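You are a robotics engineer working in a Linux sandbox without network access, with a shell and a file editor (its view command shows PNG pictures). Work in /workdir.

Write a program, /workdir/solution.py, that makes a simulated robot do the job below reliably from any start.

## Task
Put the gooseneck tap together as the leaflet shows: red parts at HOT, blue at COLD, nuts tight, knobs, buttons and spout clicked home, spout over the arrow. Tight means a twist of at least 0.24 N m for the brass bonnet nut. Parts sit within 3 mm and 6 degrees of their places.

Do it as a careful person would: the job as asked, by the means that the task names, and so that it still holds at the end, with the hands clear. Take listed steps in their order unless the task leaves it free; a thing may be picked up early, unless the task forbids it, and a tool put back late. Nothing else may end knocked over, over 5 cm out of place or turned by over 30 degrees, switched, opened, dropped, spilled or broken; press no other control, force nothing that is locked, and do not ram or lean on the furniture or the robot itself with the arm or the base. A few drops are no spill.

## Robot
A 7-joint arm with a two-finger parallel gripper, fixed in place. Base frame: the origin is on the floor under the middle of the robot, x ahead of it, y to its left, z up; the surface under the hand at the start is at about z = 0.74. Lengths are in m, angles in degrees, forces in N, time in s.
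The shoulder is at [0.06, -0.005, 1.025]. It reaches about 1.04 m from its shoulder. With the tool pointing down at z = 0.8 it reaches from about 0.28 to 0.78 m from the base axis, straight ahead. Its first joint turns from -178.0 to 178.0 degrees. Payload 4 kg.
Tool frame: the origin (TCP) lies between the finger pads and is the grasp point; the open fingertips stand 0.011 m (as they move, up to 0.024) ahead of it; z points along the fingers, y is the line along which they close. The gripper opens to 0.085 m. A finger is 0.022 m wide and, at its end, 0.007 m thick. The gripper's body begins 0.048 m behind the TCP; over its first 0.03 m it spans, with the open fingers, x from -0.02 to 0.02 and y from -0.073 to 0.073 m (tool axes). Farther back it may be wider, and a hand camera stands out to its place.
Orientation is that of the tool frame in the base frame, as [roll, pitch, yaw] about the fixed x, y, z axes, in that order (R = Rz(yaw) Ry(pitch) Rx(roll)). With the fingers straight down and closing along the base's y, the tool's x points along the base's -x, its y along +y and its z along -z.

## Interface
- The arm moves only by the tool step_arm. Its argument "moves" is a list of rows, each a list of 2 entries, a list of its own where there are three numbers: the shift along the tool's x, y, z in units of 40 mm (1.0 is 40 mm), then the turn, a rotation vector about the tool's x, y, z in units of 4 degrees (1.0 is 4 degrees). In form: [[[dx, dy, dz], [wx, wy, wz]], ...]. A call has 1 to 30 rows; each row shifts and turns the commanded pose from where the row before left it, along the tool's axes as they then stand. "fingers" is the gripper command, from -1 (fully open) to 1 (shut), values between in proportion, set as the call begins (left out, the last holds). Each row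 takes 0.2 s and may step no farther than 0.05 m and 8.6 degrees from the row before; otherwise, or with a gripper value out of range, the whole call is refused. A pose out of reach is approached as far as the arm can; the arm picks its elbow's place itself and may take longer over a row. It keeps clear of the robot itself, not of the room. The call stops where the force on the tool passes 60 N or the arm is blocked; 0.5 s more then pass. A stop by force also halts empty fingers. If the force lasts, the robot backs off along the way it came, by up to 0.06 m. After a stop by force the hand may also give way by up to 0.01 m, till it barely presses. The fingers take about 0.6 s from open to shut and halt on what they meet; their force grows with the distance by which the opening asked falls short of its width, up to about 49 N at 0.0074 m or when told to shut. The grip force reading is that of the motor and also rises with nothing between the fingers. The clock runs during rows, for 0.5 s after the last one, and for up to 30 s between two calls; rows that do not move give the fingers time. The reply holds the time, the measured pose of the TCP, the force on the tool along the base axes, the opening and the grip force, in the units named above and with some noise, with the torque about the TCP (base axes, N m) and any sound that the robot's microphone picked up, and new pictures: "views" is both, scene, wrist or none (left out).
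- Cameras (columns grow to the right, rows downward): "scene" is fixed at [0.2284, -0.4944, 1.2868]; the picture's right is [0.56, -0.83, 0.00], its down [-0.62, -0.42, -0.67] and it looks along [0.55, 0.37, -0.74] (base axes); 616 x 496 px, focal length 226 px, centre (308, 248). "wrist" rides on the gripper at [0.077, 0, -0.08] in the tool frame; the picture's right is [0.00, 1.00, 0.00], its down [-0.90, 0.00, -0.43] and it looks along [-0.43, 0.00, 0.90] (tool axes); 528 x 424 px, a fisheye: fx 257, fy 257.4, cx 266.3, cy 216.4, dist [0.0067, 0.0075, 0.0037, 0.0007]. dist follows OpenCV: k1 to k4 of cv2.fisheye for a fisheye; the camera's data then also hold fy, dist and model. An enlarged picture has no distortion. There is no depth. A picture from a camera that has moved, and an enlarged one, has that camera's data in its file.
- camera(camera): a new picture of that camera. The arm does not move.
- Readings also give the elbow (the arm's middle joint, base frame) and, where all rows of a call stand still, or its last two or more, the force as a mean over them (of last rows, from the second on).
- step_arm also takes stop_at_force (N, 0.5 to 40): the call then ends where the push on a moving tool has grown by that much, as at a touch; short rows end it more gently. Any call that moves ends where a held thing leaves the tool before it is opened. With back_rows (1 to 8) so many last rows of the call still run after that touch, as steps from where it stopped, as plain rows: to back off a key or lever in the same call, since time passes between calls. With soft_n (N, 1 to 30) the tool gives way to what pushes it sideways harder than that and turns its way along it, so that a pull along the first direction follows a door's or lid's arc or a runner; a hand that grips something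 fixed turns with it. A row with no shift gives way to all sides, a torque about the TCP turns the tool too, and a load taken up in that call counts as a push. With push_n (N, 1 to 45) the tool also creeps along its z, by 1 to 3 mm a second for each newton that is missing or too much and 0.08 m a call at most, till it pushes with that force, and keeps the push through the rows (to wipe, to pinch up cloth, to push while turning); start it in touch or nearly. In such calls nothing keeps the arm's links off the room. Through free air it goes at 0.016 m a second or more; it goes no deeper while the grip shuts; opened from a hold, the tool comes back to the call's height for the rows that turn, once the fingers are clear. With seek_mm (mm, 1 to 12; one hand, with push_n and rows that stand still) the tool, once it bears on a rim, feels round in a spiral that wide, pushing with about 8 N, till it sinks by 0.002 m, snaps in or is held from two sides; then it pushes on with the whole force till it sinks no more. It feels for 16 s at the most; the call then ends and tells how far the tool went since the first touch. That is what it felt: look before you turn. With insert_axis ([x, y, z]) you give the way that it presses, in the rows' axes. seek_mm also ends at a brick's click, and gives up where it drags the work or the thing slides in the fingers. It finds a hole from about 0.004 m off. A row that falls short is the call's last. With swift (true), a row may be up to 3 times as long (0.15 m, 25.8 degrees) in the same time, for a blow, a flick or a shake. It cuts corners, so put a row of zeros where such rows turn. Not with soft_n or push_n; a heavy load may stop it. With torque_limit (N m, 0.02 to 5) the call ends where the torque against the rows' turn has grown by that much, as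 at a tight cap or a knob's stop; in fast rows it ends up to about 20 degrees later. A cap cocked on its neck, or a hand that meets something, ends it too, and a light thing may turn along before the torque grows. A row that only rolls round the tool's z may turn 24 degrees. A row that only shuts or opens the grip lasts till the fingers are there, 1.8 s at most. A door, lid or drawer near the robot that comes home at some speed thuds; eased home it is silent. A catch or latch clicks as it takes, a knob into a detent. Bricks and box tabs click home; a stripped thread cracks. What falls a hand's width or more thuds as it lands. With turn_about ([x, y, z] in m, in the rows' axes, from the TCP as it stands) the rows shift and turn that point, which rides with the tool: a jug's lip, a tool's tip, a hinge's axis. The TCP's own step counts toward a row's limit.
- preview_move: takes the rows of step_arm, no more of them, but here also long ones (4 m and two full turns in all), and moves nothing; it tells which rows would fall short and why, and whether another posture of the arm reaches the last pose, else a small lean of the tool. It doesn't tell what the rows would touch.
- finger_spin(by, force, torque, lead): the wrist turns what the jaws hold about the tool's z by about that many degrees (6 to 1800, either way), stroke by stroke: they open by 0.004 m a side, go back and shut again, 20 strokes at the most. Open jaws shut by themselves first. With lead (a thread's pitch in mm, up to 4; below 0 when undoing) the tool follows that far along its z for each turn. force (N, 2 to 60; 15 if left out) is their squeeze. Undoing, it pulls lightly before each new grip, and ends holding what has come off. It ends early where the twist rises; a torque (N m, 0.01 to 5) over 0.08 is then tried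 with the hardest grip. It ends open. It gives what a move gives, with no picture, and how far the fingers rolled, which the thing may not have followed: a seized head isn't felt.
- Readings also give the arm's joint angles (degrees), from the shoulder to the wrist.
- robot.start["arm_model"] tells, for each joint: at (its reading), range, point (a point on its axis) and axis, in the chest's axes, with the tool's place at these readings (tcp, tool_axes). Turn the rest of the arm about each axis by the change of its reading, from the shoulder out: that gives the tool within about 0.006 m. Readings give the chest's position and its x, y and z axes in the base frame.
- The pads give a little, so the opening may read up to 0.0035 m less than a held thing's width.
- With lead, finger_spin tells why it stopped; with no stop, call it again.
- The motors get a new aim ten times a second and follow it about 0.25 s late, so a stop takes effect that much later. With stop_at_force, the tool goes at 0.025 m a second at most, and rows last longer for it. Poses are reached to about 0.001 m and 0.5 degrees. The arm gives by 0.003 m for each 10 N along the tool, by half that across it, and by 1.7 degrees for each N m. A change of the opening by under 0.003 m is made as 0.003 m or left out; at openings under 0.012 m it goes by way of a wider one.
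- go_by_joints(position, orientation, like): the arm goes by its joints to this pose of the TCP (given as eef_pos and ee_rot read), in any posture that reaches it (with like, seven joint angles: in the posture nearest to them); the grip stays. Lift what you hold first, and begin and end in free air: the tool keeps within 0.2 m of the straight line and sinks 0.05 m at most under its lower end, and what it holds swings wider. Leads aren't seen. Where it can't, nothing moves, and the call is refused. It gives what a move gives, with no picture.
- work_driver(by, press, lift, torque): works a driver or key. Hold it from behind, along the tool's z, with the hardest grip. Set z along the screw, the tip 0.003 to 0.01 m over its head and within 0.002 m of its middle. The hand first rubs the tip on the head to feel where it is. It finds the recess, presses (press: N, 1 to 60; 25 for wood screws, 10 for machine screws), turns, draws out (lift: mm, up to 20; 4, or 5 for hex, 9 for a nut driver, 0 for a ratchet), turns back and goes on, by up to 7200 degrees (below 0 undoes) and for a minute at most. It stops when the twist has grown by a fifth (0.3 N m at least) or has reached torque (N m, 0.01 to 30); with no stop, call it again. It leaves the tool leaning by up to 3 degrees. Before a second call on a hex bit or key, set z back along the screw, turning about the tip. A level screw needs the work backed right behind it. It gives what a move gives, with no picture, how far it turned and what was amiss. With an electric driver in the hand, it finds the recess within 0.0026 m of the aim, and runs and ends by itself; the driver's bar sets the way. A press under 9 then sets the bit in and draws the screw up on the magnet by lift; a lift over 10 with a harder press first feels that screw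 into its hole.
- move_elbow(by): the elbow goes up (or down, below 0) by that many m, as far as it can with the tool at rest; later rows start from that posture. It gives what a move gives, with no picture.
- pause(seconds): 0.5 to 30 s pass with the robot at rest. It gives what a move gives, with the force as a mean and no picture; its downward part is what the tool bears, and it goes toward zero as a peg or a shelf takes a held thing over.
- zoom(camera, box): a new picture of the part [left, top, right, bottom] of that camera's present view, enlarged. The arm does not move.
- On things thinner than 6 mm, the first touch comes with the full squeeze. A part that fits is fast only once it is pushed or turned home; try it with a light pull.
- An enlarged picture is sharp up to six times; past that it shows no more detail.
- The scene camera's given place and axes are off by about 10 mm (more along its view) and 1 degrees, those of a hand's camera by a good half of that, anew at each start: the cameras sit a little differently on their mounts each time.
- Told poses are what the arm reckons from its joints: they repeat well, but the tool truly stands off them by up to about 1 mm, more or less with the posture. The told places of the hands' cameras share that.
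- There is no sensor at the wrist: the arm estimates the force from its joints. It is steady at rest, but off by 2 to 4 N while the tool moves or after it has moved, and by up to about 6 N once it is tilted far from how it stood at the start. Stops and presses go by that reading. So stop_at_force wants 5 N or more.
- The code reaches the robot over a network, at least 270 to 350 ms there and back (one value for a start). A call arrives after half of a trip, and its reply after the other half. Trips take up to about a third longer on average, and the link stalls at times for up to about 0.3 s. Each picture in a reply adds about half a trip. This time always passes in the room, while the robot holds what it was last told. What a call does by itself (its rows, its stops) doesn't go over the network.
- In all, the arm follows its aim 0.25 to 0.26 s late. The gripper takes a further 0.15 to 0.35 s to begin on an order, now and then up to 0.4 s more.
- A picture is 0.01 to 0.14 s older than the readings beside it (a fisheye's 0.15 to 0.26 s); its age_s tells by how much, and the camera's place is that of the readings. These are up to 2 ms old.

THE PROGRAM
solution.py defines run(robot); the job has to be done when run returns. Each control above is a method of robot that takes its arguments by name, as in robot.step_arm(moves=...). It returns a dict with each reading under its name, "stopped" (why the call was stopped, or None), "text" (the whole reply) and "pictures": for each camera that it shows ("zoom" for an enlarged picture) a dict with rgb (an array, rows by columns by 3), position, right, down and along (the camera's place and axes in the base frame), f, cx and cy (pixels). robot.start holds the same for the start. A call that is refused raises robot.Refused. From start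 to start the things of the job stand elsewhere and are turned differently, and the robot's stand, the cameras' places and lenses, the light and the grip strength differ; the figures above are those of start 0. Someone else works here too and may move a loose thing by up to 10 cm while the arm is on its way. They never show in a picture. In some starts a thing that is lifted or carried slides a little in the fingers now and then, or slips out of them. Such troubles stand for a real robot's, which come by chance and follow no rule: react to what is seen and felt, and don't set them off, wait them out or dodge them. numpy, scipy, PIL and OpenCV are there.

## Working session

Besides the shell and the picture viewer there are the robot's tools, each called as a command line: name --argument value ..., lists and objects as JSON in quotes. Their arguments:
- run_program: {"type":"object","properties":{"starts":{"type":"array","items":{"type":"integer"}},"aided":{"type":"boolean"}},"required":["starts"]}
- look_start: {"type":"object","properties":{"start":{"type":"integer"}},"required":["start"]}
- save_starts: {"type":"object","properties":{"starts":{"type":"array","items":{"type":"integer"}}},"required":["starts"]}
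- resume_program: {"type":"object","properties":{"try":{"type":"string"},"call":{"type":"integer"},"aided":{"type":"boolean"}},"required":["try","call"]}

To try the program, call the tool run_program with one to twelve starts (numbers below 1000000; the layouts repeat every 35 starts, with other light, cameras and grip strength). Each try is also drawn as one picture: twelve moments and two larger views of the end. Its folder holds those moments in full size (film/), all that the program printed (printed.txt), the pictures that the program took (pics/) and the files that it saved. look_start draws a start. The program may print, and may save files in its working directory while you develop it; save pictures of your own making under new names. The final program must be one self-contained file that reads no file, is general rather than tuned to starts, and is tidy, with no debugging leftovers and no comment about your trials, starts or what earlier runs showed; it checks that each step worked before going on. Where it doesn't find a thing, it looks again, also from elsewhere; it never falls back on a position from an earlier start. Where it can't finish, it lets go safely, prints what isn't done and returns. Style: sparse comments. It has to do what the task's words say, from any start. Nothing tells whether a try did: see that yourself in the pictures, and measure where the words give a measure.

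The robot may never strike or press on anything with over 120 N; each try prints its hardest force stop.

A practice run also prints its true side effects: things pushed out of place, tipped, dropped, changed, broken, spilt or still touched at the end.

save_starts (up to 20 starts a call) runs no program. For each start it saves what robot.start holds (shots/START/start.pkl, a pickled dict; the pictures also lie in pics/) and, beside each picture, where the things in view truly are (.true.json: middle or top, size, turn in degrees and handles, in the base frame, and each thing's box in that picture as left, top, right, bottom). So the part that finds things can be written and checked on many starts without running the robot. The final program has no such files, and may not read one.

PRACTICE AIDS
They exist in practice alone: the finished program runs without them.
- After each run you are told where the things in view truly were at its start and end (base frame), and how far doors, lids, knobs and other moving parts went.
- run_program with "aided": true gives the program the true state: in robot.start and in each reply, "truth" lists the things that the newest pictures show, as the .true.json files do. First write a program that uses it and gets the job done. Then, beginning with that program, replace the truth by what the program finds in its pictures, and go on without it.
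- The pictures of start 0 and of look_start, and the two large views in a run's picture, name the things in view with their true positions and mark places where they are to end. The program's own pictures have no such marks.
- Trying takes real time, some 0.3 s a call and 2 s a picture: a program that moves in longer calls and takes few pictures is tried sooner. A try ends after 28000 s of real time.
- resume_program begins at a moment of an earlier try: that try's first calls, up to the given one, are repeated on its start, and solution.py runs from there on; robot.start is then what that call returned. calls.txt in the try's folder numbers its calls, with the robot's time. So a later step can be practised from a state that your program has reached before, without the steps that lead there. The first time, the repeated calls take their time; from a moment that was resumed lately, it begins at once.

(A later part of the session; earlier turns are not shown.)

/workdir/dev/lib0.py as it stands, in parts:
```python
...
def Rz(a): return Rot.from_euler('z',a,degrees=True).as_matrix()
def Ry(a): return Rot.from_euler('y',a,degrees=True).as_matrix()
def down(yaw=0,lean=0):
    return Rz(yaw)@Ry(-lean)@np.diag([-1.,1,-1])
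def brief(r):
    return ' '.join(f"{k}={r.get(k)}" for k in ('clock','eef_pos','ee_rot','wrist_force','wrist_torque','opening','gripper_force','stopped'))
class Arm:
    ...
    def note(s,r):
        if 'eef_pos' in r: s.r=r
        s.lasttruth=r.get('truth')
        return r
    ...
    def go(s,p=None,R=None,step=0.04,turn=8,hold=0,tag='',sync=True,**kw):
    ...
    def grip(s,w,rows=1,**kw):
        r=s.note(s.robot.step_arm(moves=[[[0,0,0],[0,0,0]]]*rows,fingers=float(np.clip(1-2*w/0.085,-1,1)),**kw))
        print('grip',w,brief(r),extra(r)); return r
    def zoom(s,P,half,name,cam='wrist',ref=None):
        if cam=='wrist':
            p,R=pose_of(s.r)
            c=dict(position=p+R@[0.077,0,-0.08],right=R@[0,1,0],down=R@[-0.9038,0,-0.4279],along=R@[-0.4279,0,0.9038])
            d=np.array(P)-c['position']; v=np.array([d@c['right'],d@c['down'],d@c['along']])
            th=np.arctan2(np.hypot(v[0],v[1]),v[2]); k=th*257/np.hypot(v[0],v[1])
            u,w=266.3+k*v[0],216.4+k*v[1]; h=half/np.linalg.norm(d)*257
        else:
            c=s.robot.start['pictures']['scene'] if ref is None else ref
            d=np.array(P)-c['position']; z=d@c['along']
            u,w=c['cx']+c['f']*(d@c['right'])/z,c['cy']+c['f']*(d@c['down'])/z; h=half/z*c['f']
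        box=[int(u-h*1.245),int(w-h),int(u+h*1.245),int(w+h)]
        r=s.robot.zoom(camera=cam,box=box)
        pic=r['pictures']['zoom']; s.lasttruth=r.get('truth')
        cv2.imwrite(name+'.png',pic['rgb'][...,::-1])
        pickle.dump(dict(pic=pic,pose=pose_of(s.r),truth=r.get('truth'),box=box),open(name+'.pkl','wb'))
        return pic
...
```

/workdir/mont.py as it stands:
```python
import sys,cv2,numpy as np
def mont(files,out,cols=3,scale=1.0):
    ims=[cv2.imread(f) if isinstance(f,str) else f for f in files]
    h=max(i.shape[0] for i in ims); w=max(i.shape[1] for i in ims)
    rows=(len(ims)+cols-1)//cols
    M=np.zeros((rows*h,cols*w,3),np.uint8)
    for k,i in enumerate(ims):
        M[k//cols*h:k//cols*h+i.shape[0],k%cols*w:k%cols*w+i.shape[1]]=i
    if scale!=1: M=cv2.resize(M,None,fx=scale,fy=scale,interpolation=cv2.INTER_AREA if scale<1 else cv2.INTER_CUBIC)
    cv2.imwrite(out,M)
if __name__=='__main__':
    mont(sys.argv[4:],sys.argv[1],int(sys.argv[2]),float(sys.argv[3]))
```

```bash
cd /workdir/runs/003_start0; cut -c1-330 printed.txt | head -40; python3 ../../mont.py ../../tmp/a.png 3 1 cart_a.png cart_b.png cart_c.png nut_a.png nut_b.png nut_c.png;  python3 ../../mont.py ../../tmp/b.png 3 1 knob_a.png knob_b.png knob_c.png button_a.png button_c.png collar_a.png collar_c.png body.png
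```

```text
cart go [0.474 0.106 0.846] -> clock=2.5 eef_pos=[0.4731, 0.1057, 0.8458] ee_rot=[179.9, -0.3, -165.7] wrist_force=[-0.2, 0.8, 1.4] wrist_torque=[-0.13, 0.06, 0.03] opening=0.0851 gripper_force=0.0 stopped=None joints allow a turn about the tool's z of: [60.0, -360.0]
{'position': array([0.3982, 0.0863, 0.9274]), 'right': array([-0.2463,  0.9692,  0.0048]), 'down': array([0.877 , 0.2208, 0.427 ]), 'along': array([ 0.4127,  0.1094, -0.9043]), 'f': 1146.1, 'cx': 267.8, 'cy': 249.3, 'age_s': 0.249}
 go [0.5089 0.1149 0.821 ] -> clock=4.5 eef_pos=[0.51, 0.1148, 0.8216] ee_rot=[-179.8, -24.9, -165.6] wrist_force=[2.4, -0.6, 1.9] wrist_torque=[0.12, 0.36, -0.05] opening=0.0851 gripper_force=0.2 stopped=None joints allow a turn about the tool's z of: [40.0, -360.0]
 go [0.4295 0.0946 0.8515] -> clock=8.2 eef_pos=[0.4338, 0.0953, 0.8496] ee_rot=[-179.9, 31.7, -165.8] wrist_force=[0.7, 0.2, 0.1] wrist_torque=[0.01, 0.03, -0.05] opening=0.0851 gripper_force=0.1 stopped=None out of reach, approached as far as the arm can: row 8 (row 8: joint 4 at its end (1 is at the shoulder); short by 0.005 
 go [0.474 0.106 0.896] -> clock=11.8 eef_pos=[0.4743, 0.1063, 0.8966] ee_rot=[-179.9, 0.1, -165.4] wrist_force=[0.5, 1.1, 1.0] wrist_torque=[-0.35, 0.13, -0.04] opening=0.0851 gripper_force=0.1 stopped=None joints allow a turn about the tool's z of: [60.0, -360.0]
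nut go [0.57  0.182 0.828] -> clock=13.4 eef_pos=[0.5701, 0.1823, 0.8266] ee_rot=[179.8, -0.1, -160.4] wrist_force=[-0.4, -2.1, 3.0] wrist_torque=[0.29, 0.09, 0.14] opening=0.0851 gripper_force=0.0 stopped=None joints allow a turn about the tool's z of: [40.0, -360.0]
{'position': array([0.4963, 0.1564, 0.9081]), 'right': array([-0.336 ,  0.9419,  0.0066]), 'down': array([0.8506, 0.3004, 0.4315]), 'along': array([ 0.4044,  0.1506, -0.9021]), 'f': 1136.4, 'cx': 270.0, 'cy': 253.9, 'age_s': 0.235}
 go [0.6039 0.1941 0.803 ] -> clock=15.6 eef_pos=[0.6031, 0.1943, 0.8038] ee_rot=[-179.9, -24.9, -160.5] wrist_force=[0.6, -2.6, 1.4] wrist_torque=[0.16, 0.08, -0.01] opening=0.0851 gripper_force=0.0 stopped=None joints allow a turn about the tool's z of: [10.0, -360.0]
 go [0.5268 0.1666 0.8335] -> clock=19.5 eef_pos=[0.5272, 0.1652, 0.8334] ee_rot=[179.9, 35.2, -160.3] wrist_force=[2.2, 1.9, -0.1] wrist_torque=[-0.13, 0.21, -0.07] opening=0.0851 gripper_force=0.0 stopped=None joints allow a turn about the tool's z of: [170.0, -280.0]
 go [0.57  0.182 0.878] -> clock=23.0 eef_pos=[0.57, 0.1822, 0.8778] ee_rot=[-179.6, -0.1, -160.5] wrist_force=[0.5, 0.2, -0.8] wrist_torque=[-0.18, 0.1, 0.16] opening=0.0851 gripper_force=0.1 stopped=None joints allow a turn about the tool's z of: [30.0, -360.0]
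button go [0.546 0.055 0.827] -> clock=24.8 eef_pos=[0.5456, 0.0553, 0.8267] ee_rot=[179.6, -0.2, -173.5] wrist_force=[0.2, -0.4, 1.4] wrist_torque=[0.03, 0.1, -0.01] opening=0.0851 gripper_force=0.0 stopped=None joints allow a turn about the tool's z of: [50.0, -360.0]
{'position': array([0.4697, 0.0466, 0.908 ]), 'right': array([-0.1142,  0.9934,  0.0075]), 'down': array([0.8993, 0.1001, 0.4257]), 'along': array([ 0.4221,  0.0554, -0.9048]), 'f': 1146.1, 'cx': 272.4, 'cy': 253.8, 'age_s': 0.234}
 go [0.5004 0.0498 0.8325] -> clock=27.8 eef_pos=[0.5011, 0.0505, 0.8323] ee_rot=[179.9, 35.1, -173.4] wrist_force=[-1.4, 1.1, 0.9] wrist_torque=[-0.14, 0.0, -0.33] opening=0.0851 gripper_force=0.1 stopped=None joints allow a turn about the tool's z of: [170.0, -270.0]
 go [0.546 0.055 0.877] -> clock=31.4 eef_pos=[0.5456, 0.0546, 0.877] ee_rot=[-179.7, -0.1, -173.6] wrist_force=[1.3, -0.9, 1.8] wrist_torque=[0.01, 0.34, -0.06] opening=0.0851 gripper_force=0.2 stopped=None joints allow a turn about the tool's z of: [50.0, -360.0]
 go [ 0.5 -0.2  1. ] -> clock=34.0 eef_pos=[0.5004, -0.201, 0.9986] ee_rot=[179.8, -0.1, 179.8] wrist_force=[1.9, -0.7, -0.7] wrist_torque=[0.05, 0.28, 0.01] opening=0.0851 gripper_force=0.1 stopped=None joints allow a turn about the tool's z of: [70.0, -360.0]
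knob go [ 0.59  -0.483  0.835] -> clock=36.7 eef_pos=[0.5911, -0.4822, 0.8356] ee_rot=[-179.9, 0.2, 137.7] wrist_force=[-0.8, 0.6, 1.8] wrist_torque=[-0.19, -0.05, 0.06] opening=0.0851 gripper_force=0.0 stopped=None joints allow a turn about the tool's z of: [0.0, -350.0]
{'position': array([ 0.5332, -0.4303,  0.9164]), 'right': array([ 0.6727,  0.7399, -0.0006]), 'down': array([ 0.6669, -0.606 ,  0.4336]), 'along': array([ 0.3205, -0.2921, -0.9011]), 'f': 1148.6, 'cx': 272.4, 'cy': 263.5, 'age_s': 0.245}
 go [ 0.6166 -0.5072  0.81  ] -> clock=38.3 eef_pos=[0.5918, -0.4829, 0.8346] ee_rot=[-180.0, -0.8, 137.6] wrist_force=[-0.2, -1.4, 0.1] wrist_torque=[0.16, 0.03, 0.08] opening=0.0851 gripper_force=0.0 stopped=None out of reach, approached as far as the arm can: row 1 (row 1: joint 7 at its end (1 is at the shoulder); short by 0
 go [ 0.5561 -0.4521  0.8405] -> clock=41.5 eef_pos=[0.5561, -0.452, 0.8406] ee_rot=[179.9, 34.7, 137.8] wrist_force=[1.1, -1.7, 0.9] wrist_torque=[0.13, 0.33, -0.21] opening=0.0851 gripper_force=0.0 stopped=None joints allow a turn about the tool's z of: [60.0, -280.0]
 go [ 0.59  -0.483  0.885] -> clock=45.0 eef_pos=[0.5886, -0.4826, 0.8838] ee_rot=[-179.8, 0.3, 137.6] wrist_force=[2.3, -0.7, 0.2] wrist_torque=[0.1, 0.28, 0.06] opening=0.0851 gripper_force=0.2 stopped=None joints allow a turn about the tool's z of: [0.0, -350.0]
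 go [ 0.59  -0.483  0.985] -> clock=46.0 eef_pos=[0.5887, -0.4829, 0.8856] ee_rot=[-179.9, 0.5, 137.5] wrist_force=[0.6, 0.2, -1.0] wrist_torque=[-0.03, 0.25, 0.14] opening=0.0851 gripper_force=0.1 stopped=None out of reach, approached as far as the arm can: row 1 (row 1: joint 7 at its end (1 is at the shoulder); short by 0.033
 go [ 0.739 -0.243  0.906] -> clock=48.2 eef_pos=[0.7138, -0.2792, 0.903] ee_rot=[-179.9, 0.2, 156.9] wrist_force=[0.1, -0.8, 0.4] wrist_torque=[-0.09, 0.18, -0.04] opening=0.0851 gripper_force=0.1 stopped=None out of reach, approached as far as the arm can: row 7 (row 7: joint 7 at its end (1 is at the shoulder); short by 0.009
collar go [ 0.739 -0.243  0.836] -> clock=49.6 eef_pos=[0.7385, -0.2428, 0.8362] ee_rot=[179.9, 0.1, 160.4] wrist_force=[0.6, -1.9, 1.9] wrist_torque=[0.26, 0.15, 0.01] opening=0.0851 gripper_force=0.1 stopped=None joints allow a turn about the tool's z of: [0.0, -340.0]
{'position': array([ 0.6653, -0.2169,  0.9176]), 'right': array([0.3354, 0.9421, 0.0044]), 'down': array([ 0.8496, -0.3045,  0.4307]), 'along': array([ 0.4071, -0.1407, -0.9025]), 'f': 1147.4, 'cx': 267.5, 'cy': 256.4, 'age_s': 0.232}
 go [ 0.6958 -0.2275  0.8415] -> clock=52.4 eef_pos=[0.6958, -0.2274, 0.8423] ee_rot=[-179.8, 35.1, 160.6] wrist_force=[2.2, -0.8, 0.6] wrist_torque=[0.24, 0.48, -0.01] opening=0.0851 gripper_force=0.1 stopped=None joints allow a turn about the tool's z of: [60.0, -340.0]
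 go [ 0.739 -0.243  0.886] -> clock=55.2 eef_pos=[0.7372, -0.243, 0.883] ee_rot=[179.9, 1.2, 160.3] wrist_force=[0.0, 0.3, 0.9] wrist_torque=[-0.07, 0.0, 0.07] opening=0.0851 gripper_force=0.1 stopped=None joints allow a turn about the tool's z of: [0.0, -350.0]
 go [ 0.6  -0.2   0.95] -> clock=58.0 eef_pos=[0.6009, -0.2001, 0.9506] ee_rot=[179.9, 0.1, 179.7] wrist_force=[-0.7, 0.0, 1.0] wrist_torque=[-0.15, -0.13, 0.08] opening=0.0851 gripper_force=0.2 stopped=None joints allow a turn about the tool's z of: [50.0, -360.0]
would fall short: row 1 (row 1: joint 4, 7 at its end (1 is at the shoulder); short by 0.093 m and 0.0 degrees; no clear posture reaches the last pose from here; it does with the tool turned by [0.0, -30.0, 0.0] degrees about the base axes)
{'stopped': None, 'text': 'every row is in reach', 'every row is in reach': '', 'truth': [{'name': 'red cartridge', 'centre': [0.474, 0.106, 0.766], 'size': [0.024, 0.024, 0.052], 'yaw': 160.0, 'tilt': 0, 'foot_top_z': [0.74, 0.792]}, {'name': 'blue cartridge', 'centre': [0.816, 0.075, 0.766], 'size': [0.024, 0.024, 0.052], 'yaw
```

View /workdir/tmp/a.png

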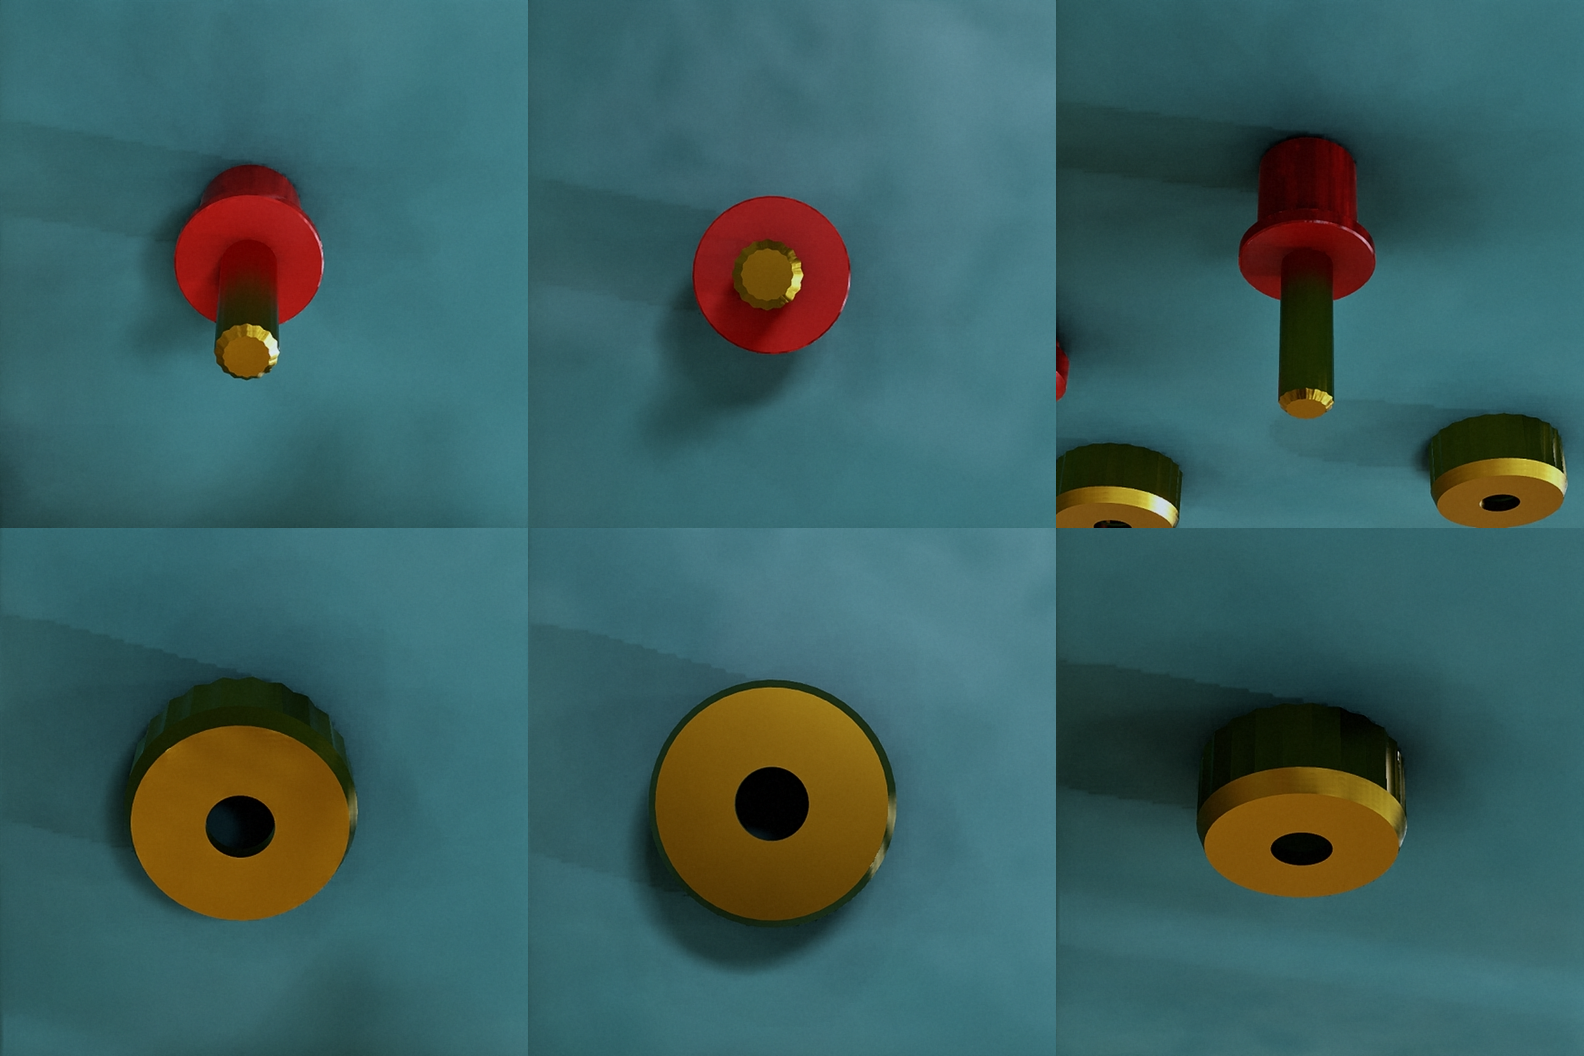

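View /workdir/tmp/b.png

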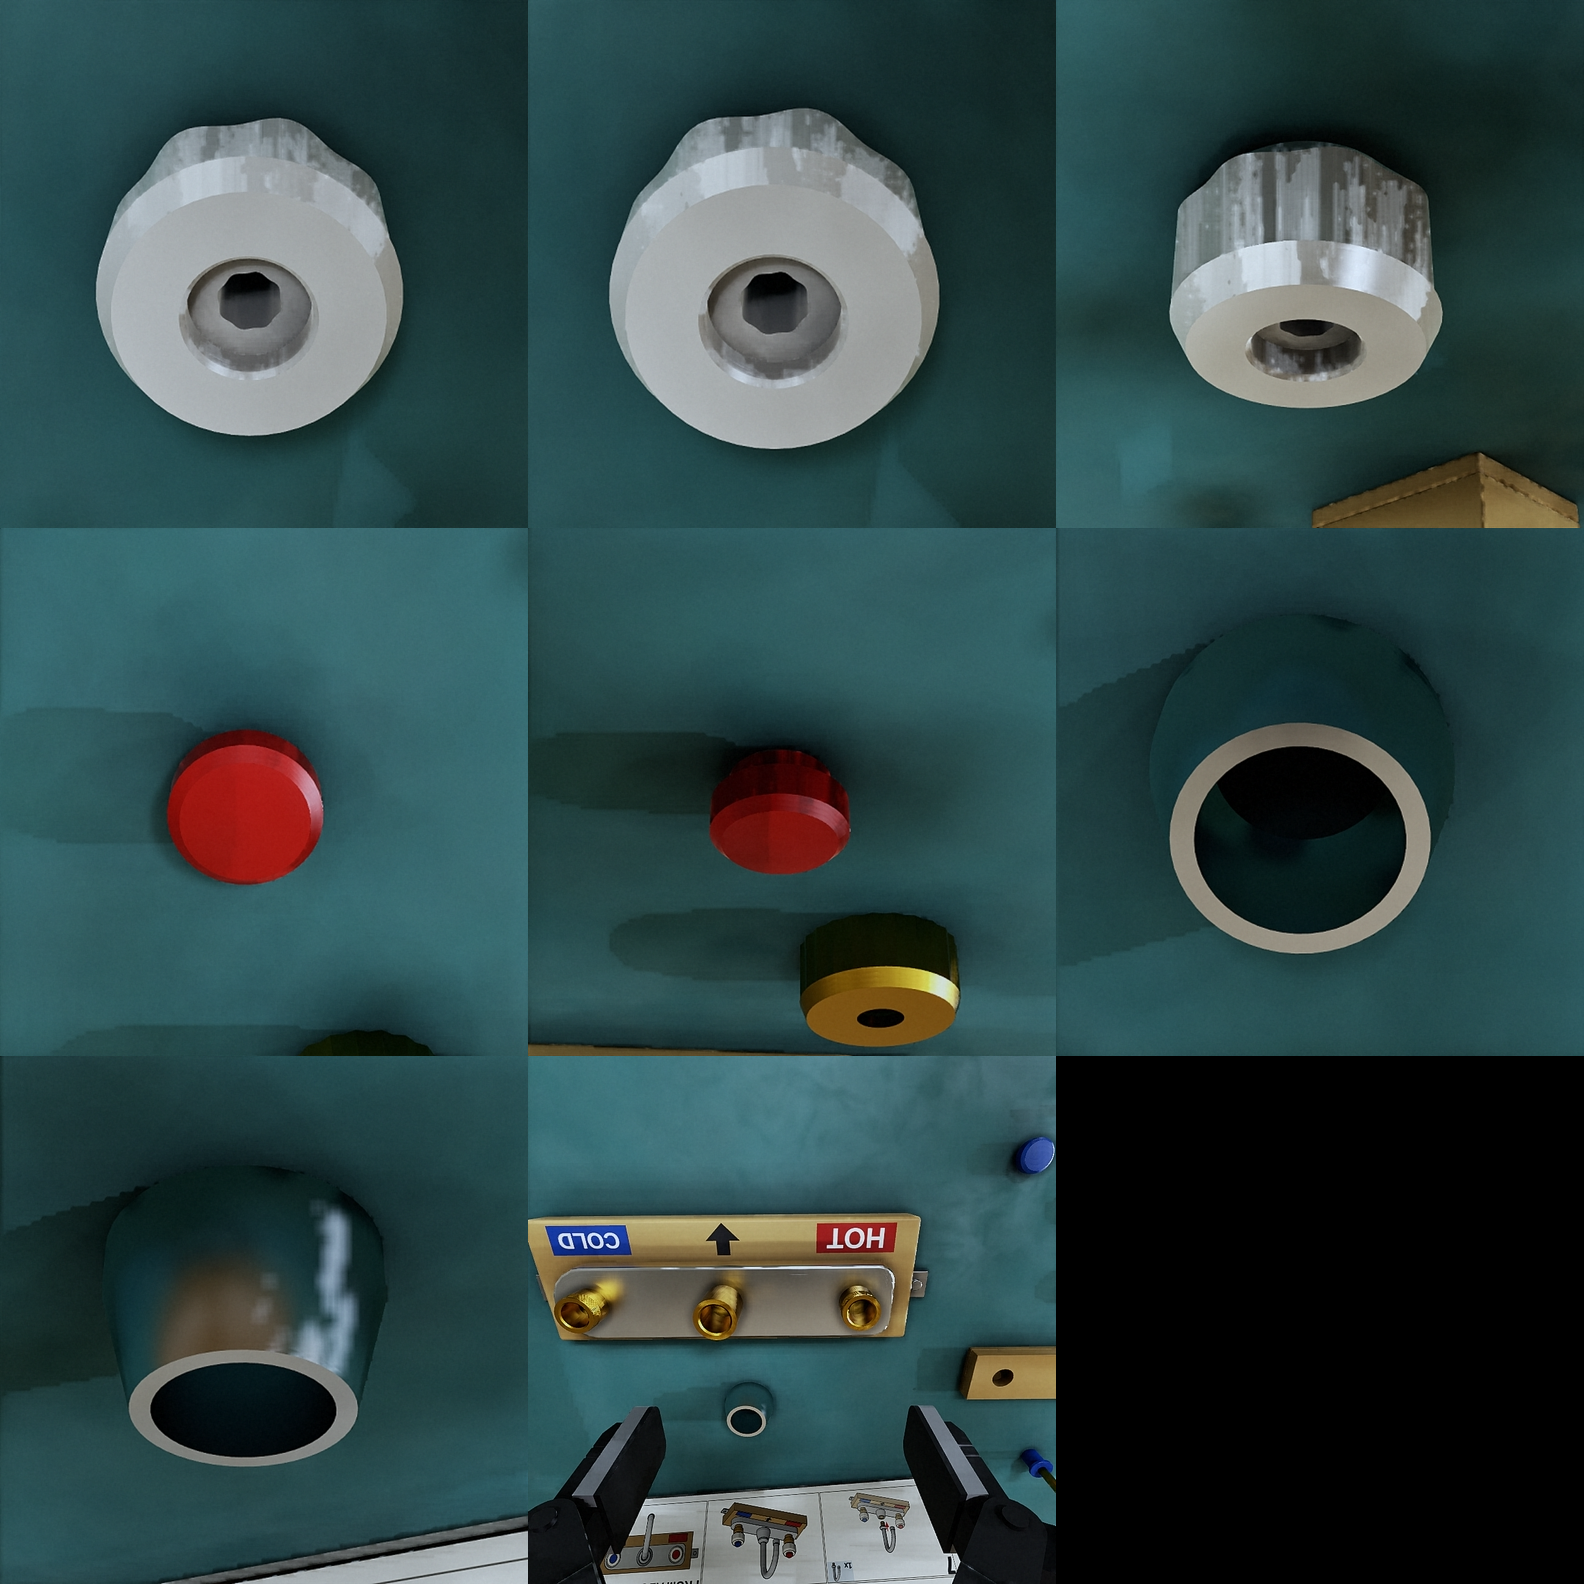

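```bash
cd /workdir; cat > dev/e2.py <<'E'
def eul(R): return list(Rot.from_matrix(R).as_euler('xyz',degrees=True))
def run(robot):
    a=Arm(robot)
    r=a.note(robot.go_by_joints(position=[0.5,-0.2,1.0],orientation=eul(down(180)),like=[20,20,0,80,0,80,0])); print(r['text'])
    a.go([0.5,-0.25,0.9],down(235),views='both')
    a.zoom([0.5,-0.25,1.0],0.15,'g1','scene')
    a.go([0.5,-0.25,0.9],down(145))
    a.zoom([0.5,-0.25,1.0],0.15,'g2','scene')
    r=a.go([0.62,-0.2,0.92],down(180),views='both'); print(r['text'])
    a.zoom([0.63,-0.2,0.79],0.13,'body1')
    for i,y in enumerate([-0.1,-0.2,-0.3]):
        a.go([0.635,y,0.88],down(180),hold=2)
        a.zoom([0.635,y,0.8],0.03,f'seat{i}')
        a.go([0.635,y,0.88],down(180+90),hold=2)
        a.zoom([0.635,y,0.8],0.03,f'seatb{i}')
    a.go([0.55,-0.3,1.05],down(180))
    a.go([0.6,-0.5,1.05],down(180),views='wrist')
    a.zoom([0.667,-0.55,0.85],0.1,'sp1')
    a.go([0.6,-0.45,1.0],down(90),views='wrist')
    a.zoom([0.667,-0.55,0.85],0.12,'sp2')
    a.go([0.62,-0.38,0.95],Rz(90)@down(0,-10)@Ry(0),views='wrist')
    a.zoom([0.667,-0.55,0.85],0.12,'sp3')
    a.go([0.55,-0.3,1.05],down(180))
    a.grip(0.02,views='wrist')
    for w in (0.04,0.03,0.025,0.0): a.grip(w)
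E
cat dev/lib0.py dev/e2.py > solution.py
```

```text
(no output)
```

run_program --starts '[0]'

```text
start 0: the program crashed; ended at 54 s after 24 calls; force stops 0; side effects: none; picture: runs/004_start0/film.png
truly, at the start (base frame, m): red cartridge middle [0.474, 0.106, 0.766], turned 160.0 degrees; blue cartridge middle [0.816, 0.075, 0.766], turned -67.0 degrees; chrome spout collar middle [0.739, -0.243, 0.756], turned 83.0 degrees; brass bonnet nut middle [0.57, 0.182, 0.748], turned -159.0 degrees; brass bonnet nut middle [0.611, 0.084, 0.748], turned 141.0 degrees; white tap knob middle [0.59, -0.483, 0.755], turned -81.0 degrees; white tap knob middle [0.433, -0.608, 0.755], turned 152.0 degrees; red index button middle [0.546, 0.055, 0.747], turned 90.0 degrees; blue index button middle [0.51, -0.015, 0.747], turned -134.0 degrees; gooseneck spout middle [0.667, -0.55, 0.835], turned -90.0 degrees
truly, at the end (base frame, m): red cartridge middle [0.474, 0.106, 0.766], turned 160.0 degrees; blue cartridge middle [0.816, 0.075, 0.766], turned -67.0 degrees; chrome spout collar middle [0.739, -0.243, 0.756], turned 83.0 degrees; brass bonnet nut middle [0.57, 0.182, 0.748], turned -159.0 degrees; brass bonnet nut middle [0.611, 0.084, 0.748], turned 141.0 degrees; white tap knob middle [0.59, -0.483, 0.755], turned -81.0 degrees; white tap knob middle [0.433, -0.608, 0.755], turned 152.0 degrees; red index button middle [0.546, 0.055, 0.747], turned 90.0 degrees; blue index button middle [0.51, -0.015, 0.747], turned -134.0 degrees; gooseneck spout middle [0.667, -0.55, 0.835], turned -90.0 degrees
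0.14, 0.0] opening=0.0851 gripper_force=0.1 stopped=None mean force: [-0.81, -1.12, 1.55] ## joints allow a turn about the tool's z of: [320.0, -90.0]
 go [ 0.635 -0.3    0.88 ] -> clock=38.0 eef_pos=[0.6355, -0.2996, 0.8794] ee_rot=[179.8, 0.0, 0.1] wrist_force=[0.2, -1.8, -1.6] wrist_torque=[0.18, 0.13, 0.11] opening=0.0851 gripper_force=0.1 stopped=None mean force: [0.19, -1.0, -1.0] ## joints allow a turn about the tool's z of: [230.0, -160.0]
 go [ 0.635 -0.3    0.88 ] -> clock=42.1 eef_pos=[0.6352, -0.3001, 0.8797] ee_rot=[-180.0, 0.0, 89.8] wrist_force=[-1.2, -0.9, 0.7] wrist_torque=[0.18, -0.1, -0.03] opening=0.0851 gripper_force=0.1 stopped=None mean force: [-0.89, -0.77, 0.56] ## joints allow a turn about the tool's z of: [320.0, -70.0]
 go [ 0.55 -0.3   1.05] -> clock=46.0 eef_pos=[0.5501, -0.2998, 1.0498] ee_rot=[179.9, 0.2, 0.1] wrist_force=[0.1, -0.3, 0.4] wrist_torque=[-0.01, 0.14, 0.14] opening=0.0851 gripper_force=0.1 stopped=None joints allow a turn about the tool's z of: [230.0, -150.0]
 go [ 0.6  -0.5   1.05] -> clock=47.9 eef_pos=[0.5753, -0.4015, 1.0505] ee_rot=[179.9, 0.1, 0.2] wrist_force=[0.7, -0.6, 0.8] wrist_torque=[0.14, 0.24, 0.0] opening=0.0851 gripper_force=0.0 stopped=None out of reach, approached as far as the arm can: row 4 (row 4: the arm is stretched; short by 0.033 m and 0.0 degrees) ## joints allow a turn about the tool's z of: [210.0, -130.0]
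 go [ 0.6  -0.45  1.  ] -> clock=53.0 eef_pos=[0.58, -0.4116, 1.036] ee_rot=[179.8, -0.2, -22.5] wrist_force=[1.0, -0.3, 1.8] wrist_torque=[0.04, 0.19, 0.21] opening=0.0851 gripper_force=0.0 stopped=None out of reach, approached as far as the arm can: row 4 (row 4: joint 4, 6 at its end (1 is at the shoulder); short by 0.007 m and 8.0 degrees) ## joints allow a turn about the tool's z of: [190.0, -150.0]
Traceback (most recent call last):
  File "solution.py", line 82, in run
    a.zoom([0.667,-0.55,0.85],0.12,'sp2')
    ~~~~~~^^^^^^^^^^^^^^^^^^^^^^^^^^^^^^^
  File "solution.py", line 55, in zoom
    r=s.robot.zoom(camera=cam,box=box)
Refused: -50 is not a number from 0 to 424
```

```bash
cd /workdir/runs/004_start0; cut -c1-330 printed.txt | head -32; python3 ../../mont.py ../../tmp/a.png 3 1 g1.png g2.png body1.png seat0.png seat1.png seat2.png seatb0.png seatb1.png sp1.png
```

```text
clock: 10.6
eef_pos: [0.4999, -0.1996, 1.0001]
ee_rot: [-179.7, 0.0, -0.2]
wrist_force: [-1.3, -1.4, 0.5]
wrist_torque: [0.03, -0.13, 0.12]
opening: 0.0851
gripper_force: 0.0
joint angles: [-13.0, 26.2, 18.3, 82.0, -8.5, 73.3, 31.7]
elbow: [0.241, -0.0482, 1.401]
chest position: [0.0, 0.0001, 1.025]
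chest axes: [[1.0, 0.0, 0.0], [0.0, 1.0, 0.0], [0.0, 0.0, 1.0]]
 go [ 0.5  -0.25  0.9 ] -> clock=12.8 eef_pos=[0.5001, -0.2512, 0.8996] ee_rot=[179.9, 0.2, 55.1] wrist_force=[-1.1, -1.3, 1.4] wrist_torque=[0.01, -0.12, 0.04] opening=0.0851 gripper_force=0.1 stopped=None joints allow a turn about the tool's z of: [310.0, -140.0]
 go [ 0.5  -0.25  0.9 ] -> clock=16.9 eef_pos=[0.5003, -0.2499, 0.9002] ee_rot=[180.0, 0.0, -35.3] wrist_force=[0.3, 1.8, -0.6] wrist_torque=[-0.23, 0.02, 0.12] opening=0.0851 gripper_force=0.0 stopped=None joints allow a turn about the tool's z of: [220.0, -230.0]
 go [ 0.62 -0.2   0.92] -> clock=19.2 eef_pos=[0.6197, -0.1988, 0.9198] ee_rot=[179.9, 0.4, 0.5] wrist_force=[-0.7, -0.8, 1.6] wrist_torque=[-0.08, 0.12, 0.2] opening=0.0851 gripper_force=0.0 stopped=None joints allow a turn about the tool's z of: [230.0, -180.0]
clock: 19.2
eef_pos: [0.6197, -0.1988, 0.9198]
ee_rot: [179.9, 0.4, 0.5]
wrist_force: [-0.7, -0.8, 1.6]
wrist_torque: [-0.08, 0.12, 0.2]
opening: 0.0851
gripper_force: 0.0
joint angles: [-10.8, 45.2, 18.8, 63.3, -13.5, 73.8, 28.7]
elbow: [0.3529, -0.0619, 1.3202]
joints allow a turn about the tool's z of: [230.0, -180.0]
chest position: [0.0, 0.0001, 1.025]
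chest axes: [[1.0, 0.0, 0.0], [0.0, 1.0, 0.0], [0.0, 0.0, 1.0]]
 go [ 0.635 -0.1    0.88 ] -> clock=21.8 eef_pos=[0.6352, -0.1002, 0.8806] ee_rot=[179.9, -0.5, 0.1] wrist_force=[0.7, -2.2, 0.2] wrist_torque=[0.26, 0.12, 0.05] opening=0.0851 gripper_force=0.0 stopped=None mean force: [1.02, -1.21, 1.22] ## joints allow a turn about the tool's z of: [220.0, -200.0]
 go [ 0.635 -0.1    0.88 ] -> clock=25.9 eef_pos=[0.6352, -0.1002, 0.8809] ee_rot=[180.0, -0.1, 89.6] wrist_force=[-1.4, -0.7, 1.5] wrist_torque=[0.04, -0.1, 0.07] opening=0.0851 gripper_force=0.1 stopped=None mean force: [-0.87, -0.53, 1.79] ## joints allow a turn about the tool's z of: [310.0, -100.0]
 go [ 0.635 -0.2    0.88 ] -> clock=29.9 eef_pos=[0.6349, -0.1998, 0.8792] ee_rot=[-179.8, 0.0, 0.3] wrist_force=[0.5, -0.9, -0.5] wrist_torque=[0.02, 0.13, 0.01] opening=0.0851 gripper_force=0.0 stopped=None mean force: [0.49, -0.82, 0.01] ## joints allow a turn about the tool's z of: [230.0, -180.0]
 go [ 0.635 -0.2    0.88 ] -> clock=34.0 eef_pos=[0.6347, -0.2002, 0.8806] ee_rot=[179.9, 0.1, 89.8] wrist_force=[-0.9, -1.5, 2.1] wrist_torque=[0.12, -0.14, 0.0] opening=0.0851 gripper_force=0.1 stopped=None mean force: [-0.81, -1.12, 1.55] ## joints allow a turn about the tool's z of: [320.0, -90.0]
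 go [ 0.635 -0.3    0.88 ] -> clock=38.0 eef_pos=[0.6355, -0.2996, 0.8794] ee_rot=[179.8, 0.0, 0.1] wrist_force=[0.2, -1.8, -1.6] wrist_torque=[0.18, 0.13, 0.11] opening=0.0851 gripper_force=0.1 stopped=None mean force: [0.19, -1.0, -1.0] ## joints allow a turn about the tool's z of: [230.0, -160.0]
 go [ 0.635 -0.3    0.88 ] -> clock=42.1 eef_pos=[0.6352, -0.3001, 0.8797] ee_rot=[-180.0, 0.0, 89.8] wrist_force=[-1.2, -0.9, 0.7] wrist_torque=[0.18, -0.1, -0.03] opening=0.0851 gripper_force=0.1 stopped=None mean force: [-0.89, -0.77, 0.56] ## joints allow a turn about the tool's z of: [320.0, -70.0]
```

View /workdir/tmp/a.png

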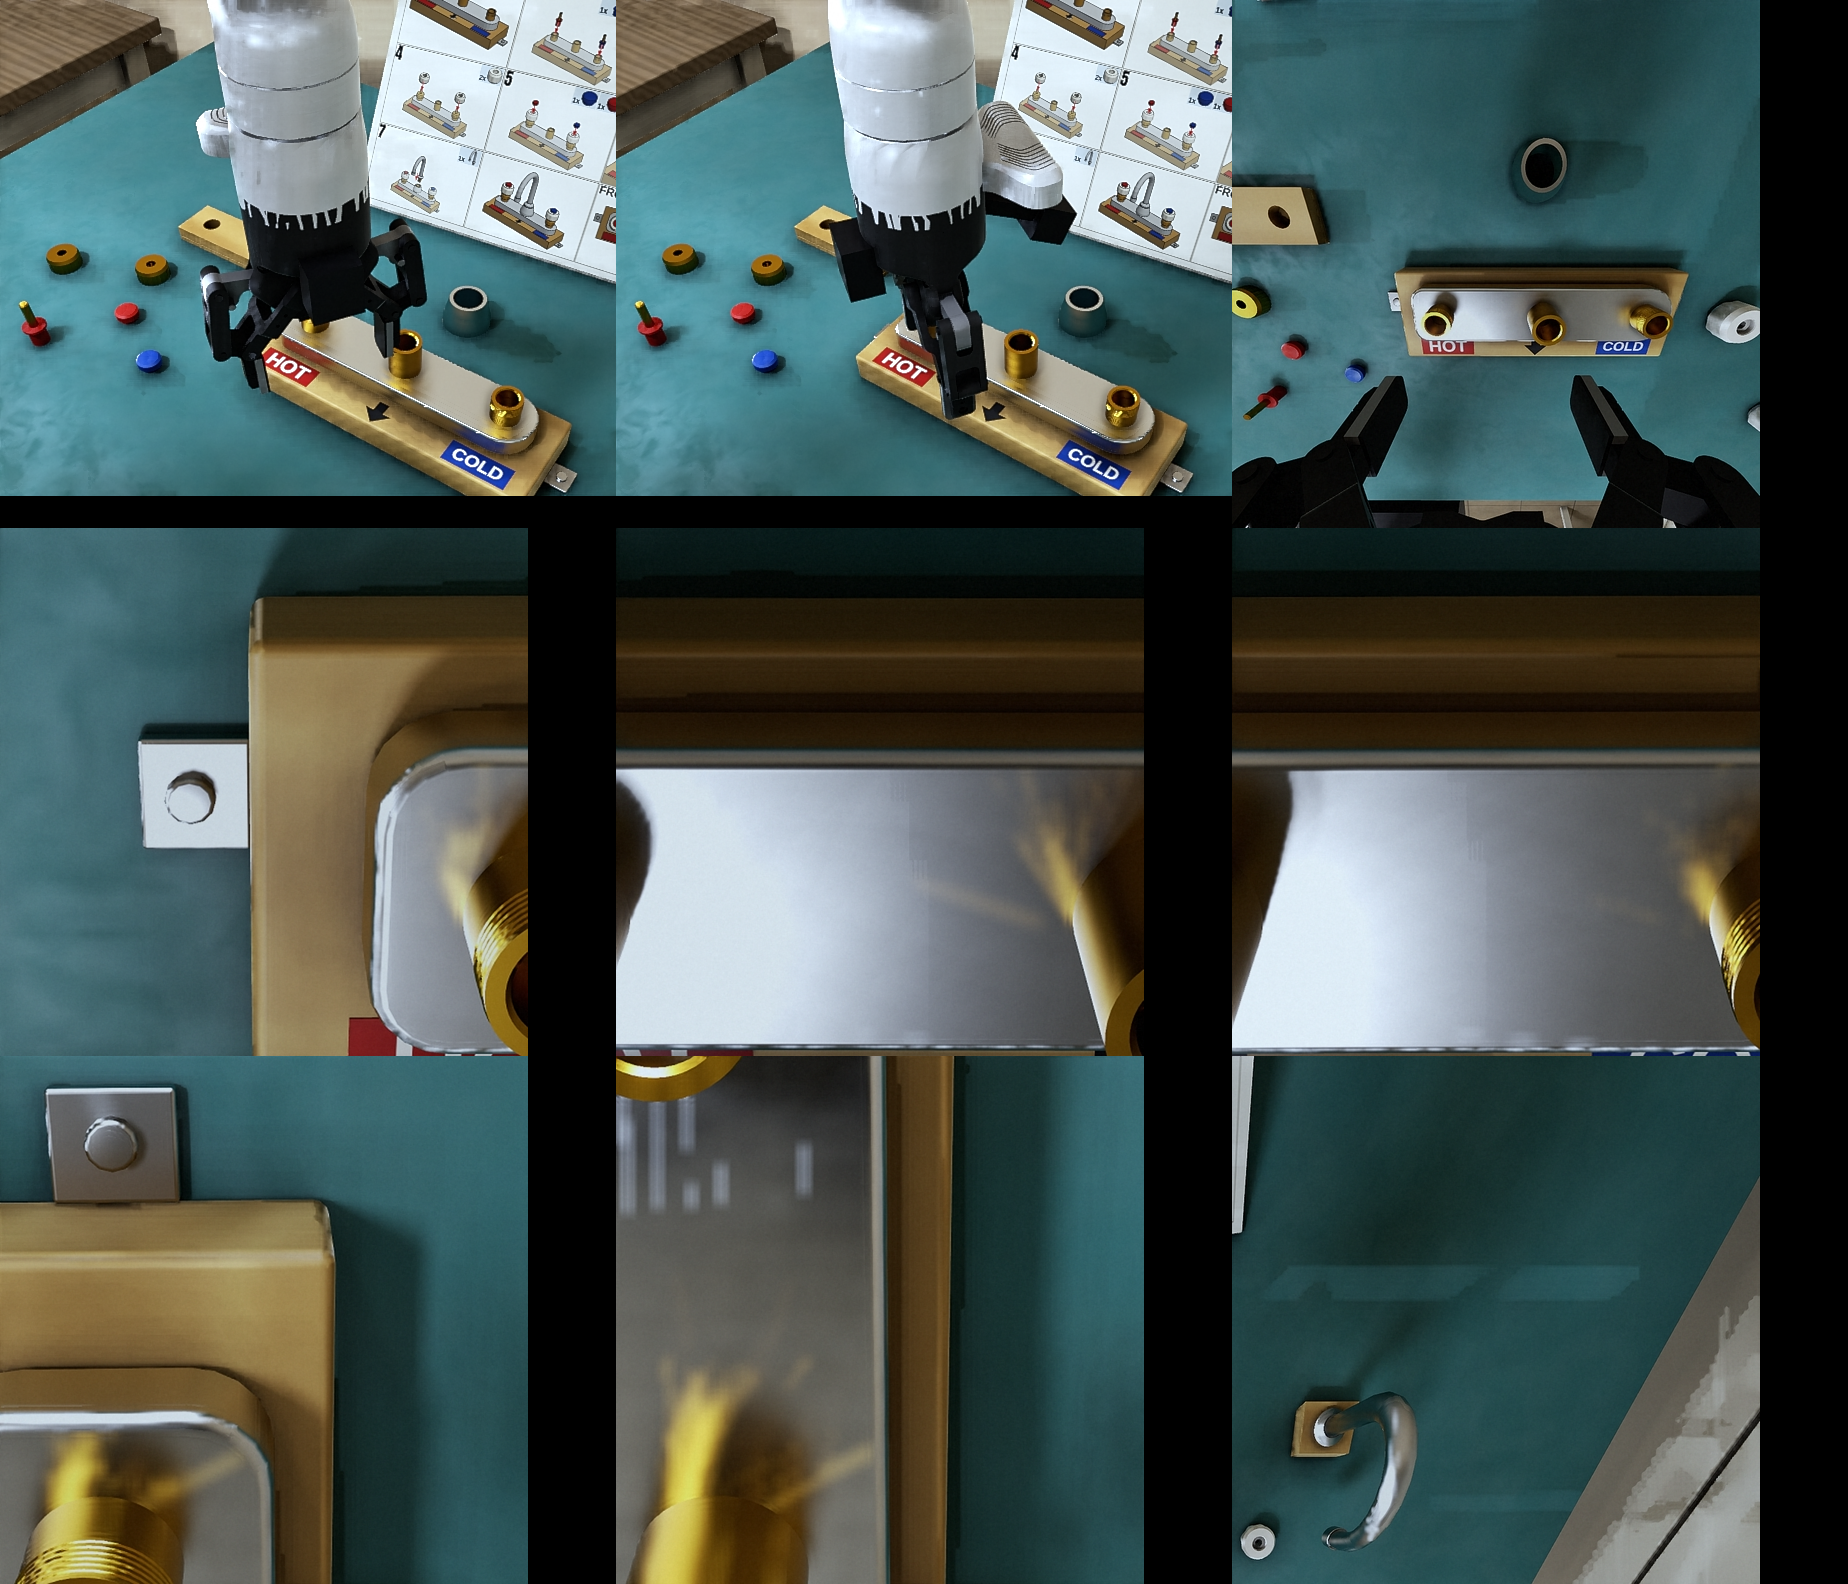

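```bash
cd /workdir; cat > dev/tri.py <<'E'
import pickle,numpy as np
np.set_printoptions(precision=4,suppress=True,linewidth=200)
def ray(p,u,v):
    d=p['right']*(u-p['cx'])/p['f']+p['down']*(v-p['cy'])/p['f']+p['along']; return p['position'],d/np.linalg.norm(d)
def tri(rs):
    A=sum(np.eye(3)-np.outer(d,d) for o,d in rs); b=sum((np.eye(3)-np.outer(d,d))@o for o,d in rs); return np.linalg.solve(A,b)
if __name__=='__main__':
    a=pickle.load(open('runs/003_start0/body.pkl','rb'))['pic'];b=pickle.load(open('runs/004_start0/body1.pkl','rb'))['pic']
    for (u,v),(u2,v2) in [((860-528,1311-1056),(1438-1232,322)),((716-528,1319-1056),(1548-1232,328)),((575-528,1312-1056),(1656-1232,324))]:
        print(tri([ray(a,u,v),ray(b,u2,v2)]))
E
python3 dev/tri.py
```

```text
[ 0.6099 -0.1505  0.8134]
[ 0.6097 -0.2475  0.825 ]
[ 0.6083 -0.3475  0.8132]
```

```bash
cd /workdir; python3 - <<'E'
s=open('dev/lib0.py').read()
s=s.replace("box=[int(u-h*1.245),int(w-h),int(u+h*1.245),int(w+h)]","W,H=(528,424) if cam=='wrist' else (616,496)\n        box=[int(max(0,u-h)),int(max(0,w-h)),int(min(W,u+h)),int(min(H,w+h))]")
s+="def eul(R): return list(Rot.from_matrix(R).as_euler('xyz',degrees=True))\n"
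open('dev/lib0.py','w').write(s)
E
cat > dev/e3.py <<'E'
def run(robot):
    a=Arm(robot)
    r=a.note(robot.go_by_joints(position=[0.5,-0.2,1.0],orientation=eul(down(180)),like=[20,20,0,80,0,80,0]))
    Z=[[0,0,0],[0,0,0]]
    a.go([0.61,-0.25,0.9],down(180))
    print('zero rows')
    for i in range(3):
        r=a.note(robot.step_arm(moves=[Z]*2)); print(brief(r))
    print('small x steps .3mm')
    for i in range(6):
        r=a.note(robot.step_arm(moves=[[[0.0003/0.04,0,0],[0,0,0]]])); print(brief(r))
    print('small y steps .3mm')
    for i in range(6):
        r=a.note(robot.step_arm(moves=[[[0,0.0003/0.04,0],[0,0,0]]])); print(brief(r))
    print('small back')
    for i in range(4):
        r=a.note(robot.step_arm(moves=[[[-0.0003/0.04,-0.0003/0.04,0],[0,0,0]]])); print(brief(r))
    print('small rot')
    for i in range(4):
        r=a.note(robot.step_arm(moves=[[[0,0,0],[0,0.2/4,0]]])); print(brief(r))
    for k,yaw in enumerate((180,270,360-1,90)):
        if yaw==90: a.go(None,down(220))
        a.go([0.61,-0.25,0.9],down(yaw),hold=2)
        for i,y in enumerate([-0.15,-0.25,-0.35]):
            a.zoom([0.61,y,0.815],0.025,f'c{k}_{i}')
    for i,y in enumerate([-0.15,-0.25,-0.35]):
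        a.go([0.61,y,0.86],down(180),hold=2)
        a.zoom([0.61,y,0.815],0.025,f'd{i}')
    a.go([0.55,-0.3,0.95],down(180))
    a.go([0.55,-0.35,0.95],down(90),hold=2,views='wrist')
    a.go([0.57,-0.38,0.93],down(90)@Ry(0),hold=2)
    a.go([0.6,-0.38,0.97],Rz(-90)@down(0,0) if 0 else down(90,-25),hold=2,views='wrist')
    a.zoom([0.667,-0.55,0.85],0.12,'sp2')
    a.go([0.6,-0.38,0.95],down(90,-50),hold=2,views='wrist')
    a.zoom([0.667,-0.55,0.85],0.12,'sp3')
    a.go([0.55,-0.3,1.0],down(180))
    a.grip(0.02,views='wrist')
    for w in (0.04,0.03,0.025,0.0): a.grip(w)
E
cat dev/lib0.py dev/e3.py > solution.py
```

```text
(no output)
```

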